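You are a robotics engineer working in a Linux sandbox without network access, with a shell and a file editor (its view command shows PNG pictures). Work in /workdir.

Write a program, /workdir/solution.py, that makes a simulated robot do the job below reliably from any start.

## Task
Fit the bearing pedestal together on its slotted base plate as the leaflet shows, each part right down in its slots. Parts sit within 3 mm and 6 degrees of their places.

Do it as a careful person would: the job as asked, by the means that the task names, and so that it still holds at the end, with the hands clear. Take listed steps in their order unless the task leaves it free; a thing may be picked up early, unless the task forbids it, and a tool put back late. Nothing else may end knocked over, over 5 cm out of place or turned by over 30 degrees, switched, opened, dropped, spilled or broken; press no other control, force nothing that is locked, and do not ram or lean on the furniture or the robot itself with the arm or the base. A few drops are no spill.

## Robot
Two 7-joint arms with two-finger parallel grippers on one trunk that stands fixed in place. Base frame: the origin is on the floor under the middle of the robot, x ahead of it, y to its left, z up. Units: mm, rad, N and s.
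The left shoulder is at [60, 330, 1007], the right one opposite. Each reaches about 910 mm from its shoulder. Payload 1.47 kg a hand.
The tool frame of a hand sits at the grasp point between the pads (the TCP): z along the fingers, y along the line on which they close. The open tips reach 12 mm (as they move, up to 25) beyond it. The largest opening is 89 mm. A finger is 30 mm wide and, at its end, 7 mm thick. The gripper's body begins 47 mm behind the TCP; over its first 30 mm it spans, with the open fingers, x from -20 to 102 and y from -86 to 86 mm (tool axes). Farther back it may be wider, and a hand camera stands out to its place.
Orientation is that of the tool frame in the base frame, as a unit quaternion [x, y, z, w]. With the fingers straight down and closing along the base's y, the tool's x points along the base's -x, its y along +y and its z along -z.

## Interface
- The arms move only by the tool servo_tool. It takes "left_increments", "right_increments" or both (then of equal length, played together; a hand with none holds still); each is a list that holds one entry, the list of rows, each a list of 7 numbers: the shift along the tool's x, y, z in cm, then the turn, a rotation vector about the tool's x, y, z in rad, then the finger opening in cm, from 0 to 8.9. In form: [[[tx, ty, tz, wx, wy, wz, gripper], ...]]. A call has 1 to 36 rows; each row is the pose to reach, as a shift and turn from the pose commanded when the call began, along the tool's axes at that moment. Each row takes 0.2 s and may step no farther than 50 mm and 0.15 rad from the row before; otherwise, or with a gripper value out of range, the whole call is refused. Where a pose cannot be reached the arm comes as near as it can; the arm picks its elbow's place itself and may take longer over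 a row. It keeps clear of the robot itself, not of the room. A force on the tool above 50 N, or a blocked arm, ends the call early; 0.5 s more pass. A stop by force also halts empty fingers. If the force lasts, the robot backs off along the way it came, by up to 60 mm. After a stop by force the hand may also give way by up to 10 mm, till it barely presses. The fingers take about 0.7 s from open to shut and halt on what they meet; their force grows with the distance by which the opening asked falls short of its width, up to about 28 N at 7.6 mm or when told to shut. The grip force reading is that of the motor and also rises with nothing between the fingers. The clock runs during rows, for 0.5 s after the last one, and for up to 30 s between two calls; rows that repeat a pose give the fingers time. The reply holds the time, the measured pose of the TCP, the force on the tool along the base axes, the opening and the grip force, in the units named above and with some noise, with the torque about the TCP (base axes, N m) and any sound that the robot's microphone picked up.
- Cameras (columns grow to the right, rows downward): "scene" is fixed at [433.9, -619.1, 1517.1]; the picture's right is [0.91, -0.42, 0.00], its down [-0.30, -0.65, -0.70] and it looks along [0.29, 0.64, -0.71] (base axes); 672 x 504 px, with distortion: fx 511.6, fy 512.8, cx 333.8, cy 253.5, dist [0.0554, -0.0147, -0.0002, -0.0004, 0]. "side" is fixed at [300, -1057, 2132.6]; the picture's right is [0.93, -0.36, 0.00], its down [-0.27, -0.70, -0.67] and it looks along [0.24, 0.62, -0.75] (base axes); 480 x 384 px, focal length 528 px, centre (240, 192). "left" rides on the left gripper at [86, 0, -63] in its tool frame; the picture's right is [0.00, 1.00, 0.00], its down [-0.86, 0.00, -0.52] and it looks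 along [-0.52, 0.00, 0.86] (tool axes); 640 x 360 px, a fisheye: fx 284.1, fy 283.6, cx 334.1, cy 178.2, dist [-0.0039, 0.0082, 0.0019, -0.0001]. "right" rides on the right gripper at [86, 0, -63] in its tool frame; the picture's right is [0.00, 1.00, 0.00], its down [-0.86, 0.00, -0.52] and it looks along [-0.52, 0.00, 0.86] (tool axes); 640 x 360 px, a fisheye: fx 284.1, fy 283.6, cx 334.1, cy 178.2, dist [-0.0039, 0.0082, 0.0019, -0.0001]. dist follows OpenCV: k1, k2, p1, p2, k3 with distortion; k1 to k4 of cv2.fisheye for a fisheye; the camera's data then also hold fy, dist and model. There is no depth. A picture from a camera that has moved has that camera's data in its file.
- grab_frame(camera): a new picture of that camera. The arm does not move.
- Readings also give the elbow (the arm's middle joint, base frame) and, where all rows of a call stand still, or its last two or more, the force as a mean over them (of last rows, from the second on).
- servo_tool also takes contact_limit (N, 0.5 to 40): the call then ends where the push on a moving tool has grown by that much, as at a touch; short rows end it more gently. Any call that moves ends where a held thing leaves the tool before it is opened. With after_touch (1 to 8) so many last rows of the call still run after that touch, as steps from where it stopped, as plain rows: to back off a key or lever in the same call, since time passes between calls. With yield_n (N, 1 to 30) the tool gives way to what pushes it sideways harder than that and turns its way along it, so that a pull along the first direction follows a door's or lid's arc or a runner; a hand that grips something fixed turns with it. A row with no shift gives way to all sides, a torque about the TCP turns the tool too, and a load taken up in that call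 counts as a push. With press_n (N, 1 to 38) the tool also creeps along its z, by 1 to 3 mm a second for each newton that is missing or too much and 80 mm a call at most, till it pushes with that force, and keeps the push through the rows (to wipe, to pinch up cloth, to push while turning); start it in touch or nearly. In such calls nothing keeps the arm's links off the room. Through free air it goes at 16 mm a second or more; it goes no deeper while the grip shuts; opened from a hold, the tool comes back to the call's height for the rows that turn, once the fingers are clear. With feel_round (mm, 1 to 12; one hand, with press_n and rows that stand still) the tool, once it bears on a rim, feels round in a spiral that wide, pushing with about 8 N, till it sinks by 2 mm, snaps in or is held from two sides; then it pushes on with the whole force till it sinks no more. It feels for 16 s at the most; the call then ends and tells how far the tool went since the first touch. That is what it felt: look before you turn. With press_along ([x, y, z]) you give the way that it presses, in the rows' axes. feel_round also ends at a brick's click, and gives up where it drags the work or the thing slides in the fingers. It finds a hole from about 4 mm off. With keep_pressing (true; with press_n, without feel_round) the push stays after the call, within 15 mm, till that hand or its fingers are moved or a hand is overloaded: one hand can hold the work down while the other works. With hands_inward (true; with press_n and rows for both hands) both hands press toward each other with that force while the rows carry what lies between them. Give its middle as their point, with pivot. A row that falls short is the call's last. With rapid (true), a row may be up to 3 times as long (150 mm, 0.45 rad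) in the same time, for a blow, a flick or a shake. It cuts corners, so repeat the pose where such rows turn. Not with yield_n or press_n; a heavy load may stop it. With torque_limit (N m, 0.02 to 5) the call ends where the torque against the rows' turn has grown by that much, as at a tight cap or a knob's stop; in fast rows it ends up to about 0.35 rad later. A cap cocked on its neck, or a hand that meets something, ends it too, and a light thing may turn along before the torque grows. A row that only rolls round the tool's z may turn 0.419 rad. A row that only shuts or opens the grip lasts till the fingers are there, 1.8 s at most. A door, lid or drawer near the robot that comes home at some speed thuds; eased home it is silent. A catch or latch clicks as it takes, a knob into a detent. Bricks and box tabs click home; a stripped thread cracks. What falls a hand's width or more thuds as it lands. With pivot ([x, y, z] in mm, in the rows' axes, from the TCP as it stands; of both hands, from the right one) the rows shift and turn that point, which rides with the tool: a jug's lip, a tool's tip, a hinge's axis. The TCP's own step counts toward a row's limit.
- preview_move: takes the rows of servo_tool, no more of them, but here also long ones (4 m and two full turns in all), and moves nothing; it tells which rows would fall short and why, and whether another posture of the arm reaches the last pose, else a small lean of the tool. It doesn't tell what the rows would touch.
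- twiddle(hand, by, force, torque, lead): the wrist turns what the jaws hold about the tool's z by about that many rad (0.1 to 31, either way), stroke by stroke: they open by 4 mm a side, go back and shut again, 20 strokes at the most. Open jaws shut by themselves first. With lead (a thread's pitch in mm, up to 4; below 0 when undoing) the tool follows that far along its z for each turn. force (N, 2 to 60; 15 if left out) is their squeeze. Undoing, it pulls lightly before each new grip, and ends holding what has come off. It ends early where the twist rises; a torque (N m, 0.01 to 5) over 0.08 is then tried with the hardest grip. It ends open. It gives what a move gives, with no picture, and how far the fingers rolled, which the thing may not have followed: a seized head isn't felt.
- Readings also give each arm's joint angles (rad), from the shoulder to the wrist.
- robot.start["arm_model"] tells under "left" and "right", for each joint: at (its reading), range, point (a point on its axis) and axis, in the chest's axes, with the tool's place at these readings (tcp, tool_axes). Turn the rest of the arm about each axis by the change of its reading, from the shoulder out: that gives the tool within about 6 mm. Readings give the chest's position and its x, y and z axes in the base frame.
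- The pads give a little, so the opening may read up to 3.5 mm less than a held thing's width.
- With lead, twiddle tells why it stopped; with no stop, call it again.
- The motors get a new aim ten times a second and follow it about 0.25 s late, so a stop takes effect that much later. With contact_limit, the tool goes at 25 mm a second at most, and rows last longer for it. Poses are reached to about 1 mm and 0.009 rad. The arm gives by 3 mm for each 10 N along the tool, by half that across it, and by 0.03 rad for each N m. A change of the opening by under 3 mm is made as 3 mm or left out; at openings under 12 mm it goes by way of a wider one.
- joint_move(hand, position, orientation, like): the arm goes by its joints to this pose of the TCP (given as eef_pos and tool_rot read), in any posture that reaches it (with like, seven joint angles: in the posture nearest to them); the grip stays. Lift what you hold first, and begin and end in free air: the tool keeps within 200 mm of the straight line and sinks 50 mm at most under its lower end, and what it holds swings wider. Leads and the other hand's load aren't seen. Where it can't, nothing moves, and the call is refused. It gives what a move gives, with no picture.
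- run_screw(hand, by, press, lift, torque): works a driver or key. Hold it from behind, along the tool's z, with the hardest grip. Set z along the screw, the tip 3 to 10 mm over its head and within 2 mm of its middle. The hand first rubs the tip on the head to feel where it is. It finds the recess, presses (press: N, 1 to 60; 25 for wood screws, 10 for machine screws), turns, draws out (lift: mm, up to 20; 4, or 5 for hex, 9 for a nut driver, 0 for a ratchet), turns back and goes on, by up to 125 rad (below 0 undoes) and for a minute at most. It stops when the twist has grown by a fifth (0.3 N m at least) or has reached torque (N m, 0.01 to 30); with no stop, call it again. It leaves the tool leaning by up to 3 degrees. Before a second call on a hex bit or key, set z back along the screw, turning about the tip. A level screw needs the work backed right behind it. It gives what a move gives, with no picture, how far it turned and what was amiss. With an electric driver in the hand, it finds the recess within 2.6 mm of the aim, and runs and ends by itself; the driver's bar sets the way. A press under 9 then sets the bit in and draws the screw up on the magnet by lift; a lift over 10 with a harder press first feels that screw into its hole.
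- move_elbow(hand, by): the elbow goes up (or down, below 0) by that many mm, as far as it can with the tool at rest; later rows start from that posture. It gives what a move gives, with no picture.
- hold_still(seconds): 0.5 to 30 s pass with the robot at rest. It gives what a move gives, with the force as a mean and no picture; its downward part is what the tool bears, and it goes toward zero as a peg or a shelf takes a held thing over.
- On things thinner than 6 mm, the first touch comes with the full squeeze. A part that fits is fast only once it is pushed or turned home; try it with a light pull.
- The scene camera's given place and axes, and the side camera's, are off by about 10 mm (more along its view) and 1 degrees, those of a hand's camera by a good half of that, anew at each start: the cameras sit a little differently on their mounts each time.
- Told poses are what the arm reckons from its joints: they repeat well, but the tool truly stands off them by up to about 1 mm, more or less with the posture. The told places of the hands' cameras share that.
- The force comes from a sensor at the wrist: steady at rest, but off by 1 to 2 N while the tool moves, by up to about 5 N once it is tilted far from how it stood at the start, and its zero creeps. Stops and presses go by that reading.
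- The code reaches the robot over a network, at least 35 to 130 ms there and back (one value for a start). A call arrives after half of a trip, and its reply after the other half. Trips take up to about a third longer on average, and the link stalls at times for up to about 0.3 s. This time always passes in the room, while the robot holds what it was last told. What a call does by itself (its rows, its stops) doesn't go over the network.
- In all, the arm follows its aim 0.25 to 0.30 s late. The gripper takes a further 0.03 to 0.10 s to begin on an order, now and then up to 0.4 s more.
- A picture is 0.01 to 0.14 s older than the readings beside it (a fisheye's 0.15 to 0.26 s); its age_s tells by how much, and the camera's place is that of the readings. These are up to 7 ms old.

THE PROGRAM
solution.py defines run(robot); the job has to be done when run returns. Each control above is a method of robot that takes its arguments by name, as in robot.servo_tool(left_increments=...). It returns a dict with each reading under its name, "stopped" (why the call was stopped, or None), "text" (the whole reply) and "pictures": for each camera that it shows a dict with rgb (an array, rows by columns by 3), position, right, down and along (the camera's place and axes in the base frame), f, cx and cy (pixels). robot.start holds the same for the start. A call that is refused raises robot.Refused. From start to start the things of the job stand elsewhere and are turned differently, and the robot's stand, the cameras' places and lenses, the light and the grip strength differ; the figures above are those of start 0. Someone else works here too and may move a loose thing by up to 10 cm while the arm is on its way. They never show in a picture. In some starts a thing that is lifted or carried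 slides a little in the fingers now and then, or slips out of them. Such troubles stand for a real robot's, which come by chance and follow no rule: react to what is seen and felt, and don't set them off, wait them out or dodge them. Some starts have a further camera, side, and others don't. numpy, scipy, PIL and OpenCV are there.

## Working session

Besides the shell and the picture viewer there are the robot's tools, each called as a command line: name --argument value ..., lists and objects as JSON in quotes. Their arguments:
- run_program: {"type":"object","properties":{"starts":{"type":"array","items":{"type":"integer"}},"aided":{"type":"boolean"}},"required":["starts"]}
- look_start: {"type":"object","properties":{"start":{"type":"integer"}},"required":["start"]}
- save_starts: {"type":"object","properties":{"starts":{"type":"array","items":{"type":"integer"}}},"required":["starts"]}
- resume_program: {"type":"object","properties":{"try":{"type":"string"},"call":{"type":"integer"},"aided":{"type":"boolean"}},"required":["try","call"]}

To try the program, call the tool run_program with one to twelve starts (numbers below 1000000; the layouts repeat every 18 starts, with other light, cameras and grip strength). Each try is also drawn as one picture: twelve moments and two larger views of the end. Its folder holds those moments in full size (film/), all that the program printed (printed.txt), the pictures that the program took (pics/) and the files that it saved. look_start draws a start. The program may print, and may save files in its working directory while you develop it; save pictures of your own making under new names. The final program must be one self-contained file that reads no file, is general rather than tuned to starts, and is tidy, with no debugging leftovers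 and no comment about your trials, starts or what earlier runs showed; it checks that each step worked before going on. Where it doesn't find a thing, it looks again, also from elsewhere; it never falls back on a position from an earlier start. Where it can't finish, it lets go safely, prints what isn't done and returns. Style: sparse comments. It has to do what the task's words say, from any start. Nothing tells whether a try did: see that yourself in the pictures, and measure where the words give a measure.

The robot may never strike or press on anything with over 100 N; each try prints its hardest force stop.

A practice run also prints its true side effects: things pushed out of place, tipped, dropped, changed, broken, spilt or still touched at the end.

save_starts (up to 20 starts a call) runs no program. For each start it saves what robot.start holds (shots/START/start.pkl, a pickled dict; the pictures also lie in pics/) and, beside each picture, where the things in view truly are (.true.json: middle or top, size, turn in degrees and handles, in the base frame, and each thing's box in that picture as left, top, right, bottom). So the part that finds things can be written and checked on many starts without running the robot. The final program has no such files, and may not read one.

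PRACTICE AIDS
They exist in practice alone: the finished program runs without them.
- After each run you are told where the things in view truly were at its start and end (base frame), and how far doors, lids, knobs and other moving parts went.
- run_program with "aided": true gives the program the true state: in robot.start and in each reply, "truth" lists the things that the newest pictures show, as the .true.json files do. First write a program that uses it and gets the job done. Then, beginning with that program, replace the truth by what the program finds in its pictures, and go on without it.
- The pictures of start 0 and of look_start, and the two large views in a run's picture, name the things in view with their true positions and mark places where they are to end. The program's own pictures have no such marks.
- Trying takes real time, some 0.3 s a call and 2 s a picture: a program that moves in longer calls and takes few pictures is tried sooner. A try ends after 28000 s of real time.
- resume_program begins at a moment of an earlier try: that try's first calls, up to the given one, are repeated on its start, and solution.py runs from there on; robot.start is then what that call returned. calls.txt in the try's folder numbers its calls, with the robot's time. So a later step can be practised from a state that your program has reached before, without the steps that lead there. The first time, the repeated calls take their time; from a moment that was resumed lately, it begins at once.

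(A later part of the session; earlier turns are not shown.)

```bash
cd /workdir && ls && wc -l src/*.py dev/*.py && cat src/a_geom.py src/b_parts.py
```

```text
dev
dump.py
pics
runs
shots
solution.py
src
start0
  150 src/a_geom.py
   50 src/b_parts.py
  154 src/c_view.py
  132 src/e_hand.py
    9 dev/an1.py
   63 dev/cal1.py
   24 dev/cal2.py
   33 dev/d0.py
   69 dev/lib0.py
   12 dev/o2.py
   11 dev/o3.py
   11 dev/sheet.py
   34 dev/surv.py
   14 dev/t1.py
   51 dev/t2.py
   31 dev/v0.py
  848 total
import itertools

import cv2
import numpy as np
from scipy import ndimage
from scipy.spatial.transform import Rotation

X, Y, Z = np.eye(3)
HANDS = ("left", "right")


# ---------------------------------------------------------------- frames

def rot(axis, angle):
    return Rotation.from_rotvec(np.asarray(axis, float) * angle).as_matrix()


def frame(p=(0, 0, 0), R=np.eye(3)):
    T = np.eye(4)
    T[:3, :3], T[:3, 3] = R, p
    return T


def flat(x, y, z, yaw=0.0):
    return frame((x, y, z), rot(Z, yaw))


def inv(T):
    return frame(-T[:3, :3].T @ T[:3, 3], T[:3, :3].T)


def apply(T, points):
    return points @ T[:3, :3].T + T[:3, 3]


def shifted(T, d):
    return frame(T[:3, 3] + d, T[:3, :3])


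def twist(v):
    return frame(v[:3], Rotation.from_rotvec(v[3:]).as_matrix())


def untwist(T):
    return np.r_[T[:3, 3], Rotation.from_matrix(T[:3, :3]).as_rotvec()]


def heading(T):
    return np.arctan2(T[1, 0], T[0, 0])


def unit(v):
    return v / (np.linalg.norm(v, axis=-1, keepdims=True) + 1e-12)


def square(R):
    u, _, vt = np.linalg.svd(R)
    return u @ vt


# ---------------------------------------------------------------- shapes

def rect(x, y, dx, dy):
    return np.array([x, y]) + np.array([(-1, -1), (1, -1), (1, 1), (-1, 1)]) * [dx / 2, dy / 2]


def arc(x, y, r, n=24, start=0.0, end=None):
    a = np.linspace(start, 2 * np.pi if end is None else end, n, endpoint=end is not None)
    return np.c_[x + r * np.cos(a), y + r * np.sin(a)]


def mirrored(half):
    return np.array(list(half) + [(-x, y) for x, y in reversed(half)], float)


UPRIGHT = frame(R=rot(X, np.pi / 2))


class Prism:
    """An outline with holes, drawn out along its z from low to high; place sets it in its shape."""

    def __init__(self, outline, low, high, holes=(), place=np.eye(4)):
        self.low, self.high, self.place = low, high, place
        self.loops = []
        for i, loop in enumerate([outline, *holes]):
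            loop = np.asarray(loop, float)
            turning = cv2.contourArea(loop.astype(np.float32), True)
            self.loops.append(loop if (turning > 0) == (i == 0) else loop[::-1])
        self.corner = self.loops[0].min(0) - 30
        size = np.ceil((self.loops[0].max(0) + 30 - self.corner) * 4).astype(int)
        solid = np.zeros(size[::-1], np.uint8)
        cv2.fillPoly(solid, [np.round((k - self.corner) * 64).astype(np.int32) for k in self.loops], 1, shift=4)
        outside = cv2.distanceTransform(1 - solid, cv2.DIST_L2, 5)
        inside = cv2.distanceTransform(solid, cv2.DIST_L2, 5)
        self.field = (outside - inside + solid) / 4
        self.box = np.r_[self.loops[0].min(0), low], np.r_[self.loops[0].max(0), high]

    def distance(self, p):
        size = np.array(self.field.shape[::-1]) - 1
        cell = (p[..., :2] - self.corner) * 4
        kept = np.clip(cell, 0, size)
        i = (kept + 0.5).astype(int)
        across = self.field[i[..., 1], i[..., 0]] + np.abs(cell - kept).max(-1) / 4
        along = np.maximum(self.low - p[..., 2], p[..., 2] - self.high)
        return np.where((across > 0) & (along > 0), np.hypot(across, along), np.maximum(across, along))

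    def hides(self, p, eye):
        d = eye - p
        d[np.abs(d) < 1e-6] = 1e-6
        a, b = (self.box[0] - p) / d, (self.box[1] - p) / d
        enter, leave = np.maximum(np.minimum(a, b).max(1), 0), np.minimum(np.maximum(a, b).min(1), 1)
        hit = leave > enter
        if hit.any():
            t = enter[hit, None] + (leave - enter)[hit, None] * np.linspace(0.01, 0.99, 20) ** 2
            hit[hit] = (self.distance(p[hit, None] + t[..., None] * d[hit, None]) < -0.05).any(1)
        return hit

    def edges(self, step):
        """Rows of point, tangent, the two face normals and whether it only shows as an outline."""
        rows = []
        for loop in self.loops:
            ends = np.roll(loop, -1, 0)
            tangents = np.c_[unit(ends - loop), np.zeros(len(loop))]
            normals = np.cross(tangents, Z)
            for a, b, t, n, before in zip(loop, ends, tangents, normals, np.roll(normals, 1, 0)):
                count = max(1, int(np.linalg.norm(b - a) / step + 0.4))
                for s in (np.arange(count) + 0.5) / count:
                    rows.append([*(a + s * (b - a)), self.high, *t, *Z, *n, 0])
                    rows.append([*(a + s * (b - a)), self.low, *t, *-Z, *n, 0])
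                count = max(1, int((self.high - self.low) / step + 0.4))
                for s in (np.arange(count) + 0.5) / count:
                    rows.append([*a, self.low + s * (self.high - self.low), *Z, *n, *before, n @ before > 0.9])
        rows = np.array(rows, float)
        rows[:, :12] = (rows[:, :12].reshape(-1, 4, 3) @ self.place[:3, :3].T).reshape(-1, 12)
        rows[:, :3] += self.place[:3, 3]
        return rows


class Shape:
    def __init__(self, *prisms, step=3.0):
        self.prisms = prisms
        self.edges = np.vstack([p.edges(step) for p in prisms])
        self.points = self.edges[:, :3]
        self.radius = np.linalg.norm(self.points, axis=1).max() + step

    def distance(self, points):
        return np.min([p.distance(apply(inv(p.place), points)) for p in self.prisms], 0)

    def hides(self, points, eye):
        return np.any([p.hides(apply(inv(p.place), points), apply(inv(p.place), eye)) for p in self.prisms], 0)


# ---------------------------------------------------------------- the parts, their boards and the gripper

def plate(outline, holes=()):
    return Shape(Prism(outline, -2.5, 2.5, holes, UPRIGHT), step=2.5)


def tab(x, length):
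    return [(x - length / 2, 0), (x - length / 2, -7), (x + length / 2, -7), (x + length / 2, 0)]


def fourfold(make):
    return [make(a, b) for a in (1, -1) for b in (1, -1)]


BASE = Shape(Prism(rect(0, 0, 260, 160), -8, 0, [
    rect(116, 0, 5.6, 24.6), rect(-116, 0, 5.6, 24.6),
    *fourfold(lambda a, b: rect(47 * a, 19 * b, 24.6, 5.6)),
    *fourfold(lambda a, b: rect(24 * a, 40 * b, 5.6, 18.6)),
    *fourfold(lambda a, b: rect(70 * a, 46 * b, 5.6, 18.6)),
    *fourfold(lambda a, b: arc(108 * a, 58 * b, 6.6, 16))]), step=4)
WEB = plate(mirrored([*tab(47, 24), (90, 0), (90, 60), (72.9, 60), (72.9, 29.7), (67.1, 29.7), (67.1, 60),
                      (56, 60), (56, 67), (38, 67), (38, 60)]))
RIB = plate(mirrored([(16.1, 0), (16.1, 30.3), (21.9, 30.3), (21.9, 0), *tab(46, 18), (65, 0), (65, 14), (29, 60)]))
GUSSET = plate([(-18, 0), *tab(0, 18), (25, 0), (25, 12), (-8, 50), (-18, 50)])
LUG = plate([(-22, 0), *tab(0, 24), (22, 0), *arc(0, 30, 22, 17, 0, np.pi)], [arc(0, 31, 8.5, 16)])
TOP = Shape(Prism(rect(0, 0, 156, 58), -8, 0, [
    arc(47, 0, 8.4, 20), arc(-47, 0, 8.4, 20), *fourfold(lambda a, b: rect(47 * a, 19 * b, 18.8, 5.8))]))
BOSS = Shape(Prism(arc(0, 0, 13), 0, 18, [arc(0, 0, 5, 16)]), Prism(arc(0, 0, 8), -7, 0), step=3.0)
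LARGE_BOARD = Shape(Prism(rect(0, 0, 230, 170), -18, 0, [arc(30, -52, 8.5, 16), arc(85, -52, 8.5, 16)]), step=5)
SMALL_BOARD = Shape(Prism(rect(0, 0, 230, 150), -18, 0), step=5)

NOMINAL_MOUNT = frame((86.1, 0, -63.4), rot(Y, -0.5437) @ rot(Z, np.pi / 2))


def tip_depth(opening):
    return np.interp(opening, [0, 12, 26, 40, 58, 70, 89], [23.6, 24.3, 24.4, 23.3, 20.6, 17.6, 11.6])


def finger_boxes(opening):
    tip, inner = tip_depth(opening), opening / 2
    right = [((-15, inner, tip - 39), (15, inner + 7, tip)),
             ((-8, inner + 7, tip - 39), (8, inner + 14, tip - 9)),
             ((-14, inner + 1, tip - 52), (14, inner + 22, tip - 39)),
             ((-13, inner - 5, -47), (13, inner + 46, tip - 52))]
    flip = np.array([1, -1, 1])
    boxes = [(np.array(a, float), np.array(b, float)) for a, b in right]
    boxes += [(a * flip, b * flip) for a, b in boxes]
    return [(np.minimum(a, b), np.maximum(a, b)) for a, b in boxes]
```

```bash
cd /workdir && cat src/c_view.py src/e_hand.py
```

```text
# ---------------------------------------------------------------- pictures

def lookup(image, u, v):
    return cv2.remap(image, u.astype(np.float32), v.astype(np.float32), cv2.INTER_LINEAR)


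class View:
    """A hand camera's picture, with the pose of the tool and the opening when it was taken."""

    def __init__(self, picture, tcp, opening, hand):
        self.picture, self.opening, self.hand = picture, opening, hand
        axes = square(np.c_[picture["right"], picture["down"], picture["along"]])
        self.tool = frame(tcp, axes @ NOMINAL_MOUNT[:3, :3].T)
        self.linear = (np.asarray(picture["rgb"], np.float32) / 255) ** 2.2
        self.height, self.width = self.linear.shape[:2]
        self._free = self._outlines = None

    @property
    def pose(self):
        return self.tool @ self.hand.mount

    def project(self, points):
        c = self.picture
        q = apply(inv(self.pose), points)
        r = np.hypot(q[..., 0], q[..., 1]) + 1e-9
        angle = np.minimum(np.arctan2(r, q[..., 2]), 1.6)
        scale = angle * np.polyval([*c["dist"][3::-1], 1], angle ** 2) / r
        return q[..., :2] * scale[..., None] * [c["f"], c["fy"]] + [c["cx"], c["cy"]]

    def free(self, uv):
        """Whether these pixels show the room, and not the lens's rim or the fingers."""
        if self._free is None:
            v, u = np.mgrid[:self.height, :self.width]
            mask = (np.hypot(u - self.picture["cx"], v - self.picture["cy"]) < 1.08 * self.picture["f"]).astype(np.uint8)
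            for low, high in finger_boxes(self.opening):
                corners = np.array(list(itertools.product(*zip(low - 1.0, high + 1.0))))
                hull = cv2.convexHull(self.project(apply(self.tool, corners)).round().astype(np.int32))
                cv2.fillConvexPoly(mask, hull, 0)
            mask[:3] = mask[-3:] = mask[:, :3] = mask[:, -3:] = 0
            self._free = mask > 0
        i = np.clip(uv + 0.5, 0, [self.width - 1, self.height - 1]).astype(int)
        return self._free[i[..., 1], i[..., 0]]

    def outlines(self):
        """For each of eight directions, how many pixels away the next edge is."""
        if self._outlines is None:
            image = cv2.GaussianBlur(self.linear ** 0.45, (0, 0), 0.8) * 255
            gx, gy = (cv2.Sobel(image, cv2.CV_32F, *d) for d in ((1, 0), (0, 1)))
            edges = cv2.Canny(gx.astype(np.int16), gy.astype(np.int16), 18, 36, L2gradient=True) > 0
            turn = np.arctan2(2 * (gx * gy).sum(2), (gx * gx - gy * gy).sum(2))
            self._outlines = np.array([
                cv2.distanceTransform(np.uint8(~edges | (np.cos(turn - k * np.pi / 4) < 0.75)), cv2.DIST_L2, 3)
                for k in range(8)]).clip(0, 30).astype(np.float16)
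        return self._outlines

    def trace(self, shape, pose, others=()):
        """The shape's edge points that can be seen, their pixels, and the normals there."""
        e, eye = shape.edges, apply(inv(pose), self.pose[:3, 3])
        sight = unit(eye - e[:, :3])
        one, two = (sight * e[:, 6:9]).sum(1), (sight * e[:, 9:12]).sum(1)
        e = e[(np.maximum(one, two) > 0) & ((e[:, 12] == 0) | (one * two < 0))]
        e = e[self.free(self.project(apply(pose, e[:, :3])))]
        lifted = e[:, :3] + 0.4 * (e[:, 6:9] + e[:, 9:12])
        seen = ~shape.hides(lifted, eye)
        lifted = apply(pose, lifted)
        for other, at in others:
            if seen.any():
                seen[seen] = ~other.hides(apply(inv(at), lifted[seen]), apply(inv(at), self.pose[:3, 3]))
        e = e[seen]
        uv = self.project(apply(pose, e[:, :3]))
        along = self.project(apply(pose, e[:, :3] + e[:, 3:6])) - uv
        long = np.linalg.norm(along, axis=1) * np.linalg.norm(e[:, :3] - eye, axis=1) > 0.15 * self.picture["f"]
        return e[long, :3], uv[long], unit(along[long, ::-1] * [1, -1])

    def crossings(self, uv, normal, reach):
        """Offsets along the normals at which the picture has an edge, and each edge's contrast."""
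        s = np.arange(-reach - 1, reach + 1.1, 0.5)
        line = uv[:, None] + s[:, None] * normal[:, None]
        side = (normal[:, ::-1] * [1, -1])[:, None]
        profile = sum(cv2.remap(self.linear, np.float32(line + k * side), None, cv2.INTER_CUBIC) for k in (-1, 0, 1)) / 3
        slope = np.linalg.norm(profile[:, 2:] - profile[:, :-2], axis=2)
        a, b, c = slope[:, :-2], slope[:, 1:-1], slope[:, 2:]
        contrast = b / (np.linalg.norm(profile[:, 2:-2], axis=2) + 0.01) ** 0.55
        offset = s[2:-2] + 0.25 * (a - c) / np.minimum(a - 2 * b + c, -1e-9)
        peak = (b >= a) & (b > c) & (contrast > 0.02)
        return np.where(peak, offset, 99.0), np.where(peak, contrast, 0.0)

    def slopes(self, points, pose):
        """How the pixels move with a small twist of the pose."""
        steps = np.r_[0.1, 0.1, 0.1, 1e-3, 1e-3, 1e-3]
        uv = self.project(apply(pose, points))
        return np.stack([(self.project(apply(pose @ twist(d), points)) - uv) / s
                         for d, s in zip(np.diag(steps), steps)], -1)


class Fit:
    def __init__(self, pose, share=0.0, count=0, weight=np.zeros((6, 6))):
        self.pose, self.share, self.count, self.weight = pose, share, count, weight


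def search(shape, pose, views, spans, others=(), cell=1.5, keep=1):
    """The poses on a grid of twists (half widths in spans) whose edges lie best on the pictures' edges."""
    steps = np.r_[cell, cell, cell, [cell * 1.4 / shape.radius] * 3]
    axes = [np.arange(-round(w / s), round(w / s) + 1) * s for w, s in zip(spans, steps)]
    grid = np.stack(np.meshgrid(*axes, indexing="ij"), -1).reshape(-1, 6)
    turns = Rotation.from_rotvec(grid[:, 3:]).as_matrix()
    score, total = np.zeros(len(grid)), 0
    for view in views:
        points, _, normal = view.trace(shape, pose, others)
        if len(points) < 8:
            continue
        some = np.random.default_rng(0).permutation(len(points))[:160]
        points, normal = points[some], normal[some]
        way = np.round(np.arctan2(normal[:, 1], normal[:, 0]) * 8 / np.pi).astype(int) % 8
        blur = max(1.2, 0.7 * cell * view.picture["f"] / np.linalg.norm(view.pose[:3, 3] - pose[:3, 3]))
        for part in np.array_split(np.arange(len(grid)), 1 + len(grid) // 2000):
            uv = view.project(apply(pose, points @ turns[part].transpose(0, 2, 1) + grid[part, None, :3]))
            i = np.clip(uv + 0.5, 0, [view.width - 1, view.height - 1]).astype(int)
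            gap = view.outlines()[way, i[..., 1], i[..., 0]].astype(np.float32)
            score[part] += np.exp(-0.5 * (gap / blur) ** 2).sum(1)
        total += len(points)
    score -= 1e-4 * max(total, 1) * np.linalg.norm(grid / steps, axis=1)
    block = score.reshape([len(a) for a in axes])
    peaks = np.flatnonzero(block == ndimage.maximum_filter(block, 3))
    return [pose @ twist(grid[i]) for i in peaks[np.argsort(-score[peaks])[:keep]]]


def fit(shape, pose, views, slack, others=(), reaches=(4, 2.5, 1.5), prior=None):
    """Draws the shape's edges onto the pictures' edges; slack is how far each twist from the prior may go."""
    prior = pose if prior is None else prior
    stiffness = np.diag(1 / np.square(slack))
    for reach in reaches:
        rows = []
        for view in views:
            points, uv, normal = view.trace(shape, pose, others)
            if len(points):
                rows.append((np.einsum("ni,nij->nj", normal, view.slopes(points, pose)), *view.crossings(uv, normal, reach)))
        if sum(len(r[0]) for r in rows) < 12:
            return Fit(pose)
        J, offsets, contrast = (np.concatenate(r) for r in zip(*rows))
        trust = contrast / (contrast + 0.08)
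        away, d, n = untwist(inv(prior) @ pose), np.zeros(6), np.arange(len(J))
        for width in np.geomspace(reach * 0.6, max(0.3, reach * 0.2), 8):
            miss = offsets - (J @ d)[:, None]
            weights = trust / (1 + (miss / width) ** 2) ** 2
            best = weights.argmax(1)
            miss, w = miss[n, best], weights[n, best]
            weight = J.T @ (J * w[:, None])
            d += np.linalg.solve(weight + stiffness, J.T @ (w * miss) - stiffness @ (away + d))
        pose = pose @ twist(d)
    hits = np.abs(miss) < 0.7
    return Fit(pose, hits.mean(), hits.sum(), weight)


# ---------------------------------------------------------------- the arms

class Trouble(Exception):
    """A step did not work."""


def pointing(azimuth, lean=0.0):
    """Fingers down with the camera behind them as seen along the azimuth, then leaned that way."""
    return rot(Z, azimuth) @ rot(Y, -lean) @ np.diag([-1.0, 1.0, -1.0])


def viewpoint(target, distance, azimuth, elevation):
    R = pointing(azimuth, np.radians(58.85 - elevation))
    return frame(target - R @ apply(NOMINAL_MOUNT, distance * Z), R)


class Chain:
    def __init__(self, start, name):
        model, origin, axes = start["arm_model"][name], np.array(start["chest position"]), np.array(start["chest axes"])
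        self.at = np.array(model["at"])
        self.low, self.high = np.array(model["range"]).T
        self.points, self.axes = np.array(model["point"]) @ axes + origin, unit(np.array(model["axis"]) @ axes)
        self.tool = frame(np.array(model["tcp"]) @ axes + origin, square((np.array(model["tool_axes"]) @ axes).T))
        self.sense = np.sign(self.axes[0, 2])

    def forward(self, q):
        R, t = np.tile(np.eye(3), (len(q), 1, 1)), np.zeros((len(q), 3))
        points, axes = [], []
        for point, axis, angle in zip(self.points, self.axes, (q - self.at).T[..., None, None]):
            points.append(R @ point + t)
            axes.append(R @ axis)
            K = np.cross(np.eye(3), axis)
            R = R + np.sin(angle) * (R @ K) + (1 - np.cos(angle)) * (R @ (K @ K))
            t = points[-1] - R @ point
        T = np.tile(np.eye(4), (len(q), 1, 1))
        T[:, :3, :3], T[:, :3, 3] = R, t
        return T @ self.tool, np.stack(points, 1), np.stack(axes, 1)

    def refine(self, poses, q, rounds=25):
        for _ in range(rounds):
            T, points, axes = self.forward(q)
            D = poses[:, :3, :3] @ T[:, :3, :3].transpose(0, 2, 1)
            turn = Rotation.from_quat(np.c_[D[:, 2, 1] - D[:, 1, 2], D[:, 0, 2] - D[:, 2, 0], D[:, 1, 0] - D[:, 0, 1],
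                                            1.000001 + np.trace(D, axis1=1, axis2=2)]).as_rotvec()
            error = np.c_[(poses[:, :3, 3] - T[:, :3, 3]) / 300, turn]
            J = np.concatenate([np.cross(axes, T[:, None, :3, 3] - points) / 300, axes], 2)
            step = (J @ np.linalg.solve(J.transpose(0, 2, 1) @ J + 1e-3 * np.eye(6), error[..., None]))[..., 0]
            q = q + step / np.maximum(1, np.abs(step).max(1, keepdims=True) / 0.5)
            q[:, 6] = (q[:, 6] + np.pi) % (2 * np.pi) - np.pi
            q[:, 3] = np.maximum(q[:, 3], 0.6)
        return q, np.linalg.norm(error, axis=1) * 300

    def strain(self, q):
        room = np.minimum(q - self.low, self.high - q).min(1)
        cost = (0.5 * q[:, 2] ** 2 + 0.1 * q[:, 4] ** 2 + 8 * np.maximum(0, 1.1 - q[:, 3]) ** 2
                + 12 * np.maximum(0, 0.45 - room) ** 2 + 2 * np.maximum(0, 0.4 - q[:, 5]) ** 2)
        return np.where((room > 0.1) & (np.abs(q[:, 2]) < 1.3), cost, np.inf)

    def solve(self, poses):
        """An elbow-up posture for each pose, and its strain: infinite where the pose is out of reach."""
        poses = np.reshape(poses, (-1, 4, 4))
        q, cost = np.zeros((len(poses), 7)), np.full(len(poses), np.inf)
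        out = poses[:, :3, 3] - 247 * poses[:, :3, 2] - self.points[0]
        along = (unit(out) * poses[:, :3, 2]).sum(1)
        near = (np.linalg.norm(out, axis=1) * along) ** 2 + (
            np.linalg.norm(out, axis=1) * np.sqrt(1 - along ** 2) - 76) ** 2 < 650 ** 2
        bearing = np.arctan2(out[:, 1], out[:, 0])
        for swing in (0.0, 0.45, -0.45, 0.9, -0.9):
            todo = np.flatnonzero(near & (cost > 0.5 * swing ** 2 + 0.1))
            if len(todo):
                seeds = np.tile([0, 0.5, swing, 1.5, 0, 1.0, 0], (len(todo), 1))
                seeds[:, 0] = self.sense * bearing[todo] - 0.7 * swing
                seeds[:, 6] = np.arctan2(poses[todo, 1, 0], poses[todo, 0, 0]) - bearing[todo]
                seeds[:, 6] *= -self.sense
                found, error = self.refine(poses[todo], seeds)
                strain = np.where(error < 0.3, self.strain(found), np.inf)
                better = strain < cost[todo]
                q[todo[better]], cost[todo[better]] = found[better], strain[better]
        return q, cost


class Hand:
    def __init__(self, job, name):
        self.job, self.name = job, name
        self.chain = Chain(job.robot.start, name)
        self.mount = NOMINAL_MOUNT
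        self.aim, self.order = self.tool, 89.0
        self.load = None

    def read(self, key):
        return np.array(self.job.reply[f"{self.name}_{key}"], float)

    @property
    def tool(self):
        return frame(self.read("eef_pos"), Rotation.from_quat(self.read("tool_rot")).as_matrix())

    @property
    def opening(self):
        return float(self.read("grip_width"))

    @property
    def joints(self):
        return self.read("joint angles")

    def swing(self, pose, like):
        reply = self.job.call("joint_move", hand=self.name, position=pose[:3, 3].tolist(), like=like.tolist(),
                              orientation=Rotation.from_matrix(pose[:3, :3]).as_quat().tolist())
        self.aim = self.tool if reply["stopped"] else pose
        return reply["stopped"]

    def follow(self, poses, opening=None, **options):
        """One servo call through these poses; tells why it stopped early, if it did."""
        self.order = self.order if opening is None else float(opening)
        rows = [[*(untwist(inv(self.aim) @ p) / [10, 10, 10, 1, 1, 1]).tolist(), self.order / 10] for p in poses]
        reply = self.job.call("servo_tool", **{f"{self.name}_increments": [rows]}, **options)
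        self.aim = self.tool if reply["stopped"] or "press_n" in options else poses[-1]
        return reply["stopped"]

    def slide(self, pose, opening=None, step=30.0, **options):
        way = untwist(inv(self.aim) @ pose)
        count = int(np.clip(np.ceil(max(np.linalg.norm(way[:3]) / step, np.linalg.norm(way[3:]) / 0.12)), 1, 35))
        poses = [self.aim @ twist(way * (i + 1) / count) for i in range(count)]
        return self.follow(poses + poses[-1:], opening, **options)

    def grip(self, opening):
        self.follow([self.aim] * 4, opening)

    def look(self):
        picture = self.job.robot.grab_frame(camera=self.name)["pictures"][self.name]
        return View(picture, self.read("eef_pos"), self.opening, self)
```

```bash
cd /workdir && cat dev/surv.py dev/d0.py dev/t1.py
```

```text
import pickle
class Job:
    def __init__(s,robot):
        s.robot=robot; s.reply=robot.start; s.hands={h:Hand(s,h) for h in HANDS}
    def call(s,n,**k):
        s.reply=getattr(s.robot,n)(**k); return s.reply
def run(robot):
    j=Job(robot); out=[]; truth={}
    for t in robot.start['truth']: truth[t['name'],tuple(t['centre'])]=t
    base=[t for t in truth.values() if t['name'].startswith('slotted')][0]
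    def go(h,T):
        q,c=h.chain.solve(T)
        if not np.isfinite(c[0]): print('no ik',h.name,T[:3,3].round()); return False
        try: st=h.swing(T,q[0])
        except robot.Refused as e: print('refused',h.name,T[:3,3].round(),e); return False
        if st or np.abs(h.joints-q[0]).max()>.1: print(h.name,st,h.joints,q[0].round(2))
        return True
    def shot(h,tag):
        j.call('hold_still',seconds=.5)
        g=robot.grab_frame(camera=h.name); out.append((tag,h.name,g['pictures'][h.name],h.read('eef_pos'),h.opening,h.joints))
        for t in g['truth']: truth[t['name'],tuple(t['centre'])]=t
    park=lambda s:frame((380,s*520,1030),pointing(-s*.3))
    go(j.hands['right'],park(-1))
    for h,s in((j.hands['left'],1),(j.hands['right'],-1)):
        for tg,d,az,el in(((620,s*380),370,-s*25,72),((600,s*60),370,s*10,72),((600,s*250),340,180,80)):
            if go(h,viewpoint(np.array([*tg,750.]),d,np.radians(az),el)): shot(h,'over')
        c=np.array(base['centre']); b=np.arctan2(c[1]-s*330,c[0]-60)
        for az in(-135,-45,45,135):
            C=np.array([viewpoint(c,d,b+np.radians(az+da),el) for el in(70,60,50,40) for d in(250,290) for da in(0,20,-20)])
            q,cost=h.chain.solve(C); cost=cost+np.arange(len(C))*.05
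            if np.isfinite(cost.min()) and go(h,C[cost.argmin()]): shot(h,'cal')
        go(h,park(s))
    pickle.dump((out,list(truth.values())),open('views.pkl','wb'))
    print(len(out),'views')
import pickle,glob,json,time,sys
for f in('a_geom','b_parts','c_view'): exec(open(f'/workdir/src/{f}.py').read())
class H:
    def __init__(s,x=np.zeros(6)): s.mount=NOMINAL_MOUNT@twist(x)
def loadviews(path,hands):
    st,log=pickle.load(open(path,'rb')); V=[]; last=st
    for n,k,r in log:
        if 'left_eef_pos' in r: last=r
        if n=='grab_frame' and k['camera'] in hands:
            h=k['camera']; v=View(r['pictures'][h],last[h+'_eef_pos'],last[h+'_grip_width'],hands[h]); v.name=h; v.r=last; v.truth=r.get('truth'); V.append(v)
    return st,V
def save(n,im): cv2.imwrite('/workdir/pics/'+n+'.png',np.ascontiguousarray(im[...,::-1]))
def draw(v,items,s=2,others=None,crop=None):
    im=cv2.resize(np.asarray(v.picture['rgb']),None,fx=s,fy=s,interpolation=cv2.INTER_CUBIC); allp=[]
    for k,(sh,T) in enumerate(items):
        P,uv,n=v.trace(sh,T,[o for o in (others if others is not None else items) if o[1] is not T])
        if not len(P): continue
        off,c=v.crossings(uv,n,1.5); ok=np.abs(off).min(1)<.7; allp.append(uv)
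        for p,o in zip(uv,ok): cv2.circle(im,tuple(int(x) for x in ((p+.5)*s-.5)*8),8,(0,255,0) if o else (255,0,0),-1,cv2.LINE_AA,3)
    if crop and allp:
        c=(np.vstack(allp).min(0)+np.vstack(allp).max(0))/2*s
        im=cv2.getRectSubPix(im,crop,(float(int(c[0])),float(int(c[1]))))
    return im
def tile(ims,cols):
    ims=list(ims)
    while len(ims)%cols: ims.append(ims[0]*0)
    return np.vstack([np.hstack(ims[i:i+cols]) for i in range(0,len(ims),cols)])
def show(T): return f"{T[:3,3].round(2)} yaw {np.degrees(heading(T)):.2f} up {np.degrees(T[2,:2]).round(2)}"
def ortho(v,T,w,h,s=4):
    U,W=np.meshgrid((np.arange(int(w*s))+.5)/s-w/2,h/2-(np.arange(int(h*s))+.5)/s)
    uv=v.project(apply(T,np.stack([U,W,0*U],-1))).astype(np.float32)
    return cv2.remap(np.asarray(v.picture['rgb']),uv[...,0],uv[...,1],cv2.INTER_CUBIC)
np.set_printoptions(suppress=True,linewidth=160)
exec(open('/workdir/dev/d0.py').read())
from scipy.optimize import least_squares
hands={h:H() for h in HANDS}
st,V=loadviews('/workdir/runs/004_start17/log.pkl',hands)
T0=flat(509,54,748,np.radians(13))
for h,I in(('left',range(8)),('right',range(20,26))):
    F=[]
    for i in I:
        t=time.time(); T=search(BASE,T0,[V[i]],[10,10,0,0,0,.02],cell=2)[0]; t1=time.time(); f=fit(BASE,T,[V[i]],[20,20,20,.05,.05,.05]); F.append(f); print(i,show(f.pose),f.share.round(2),f.count,round(t1-t,2),round(time.time()-t1,2))
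    def res(z):
        return np.ravel([untwist(inv(T0@twist(z[6:]))@V[i].pose@twist(z[:6])@inv(V[i].pose)@f.pose)*[1,1,1,150,150,150] for i,f in zip(I,F)])
    s=least_squares(res,np.zeros(12)); print(s.x[:3].round(2),np.degrees(s.x[3:6]).round(2),show(T0@twist(s.x[6:]))); print(s.fun.reshape(-1,6).std(0).round(2))
    hands[h].mount=NOMINAL_MOUNT@twist(s.x[:6])
pickle.dump({h:hands[h].mount for h in HANDS},open('/workdir/dev/m17.pkl','wb'))
```

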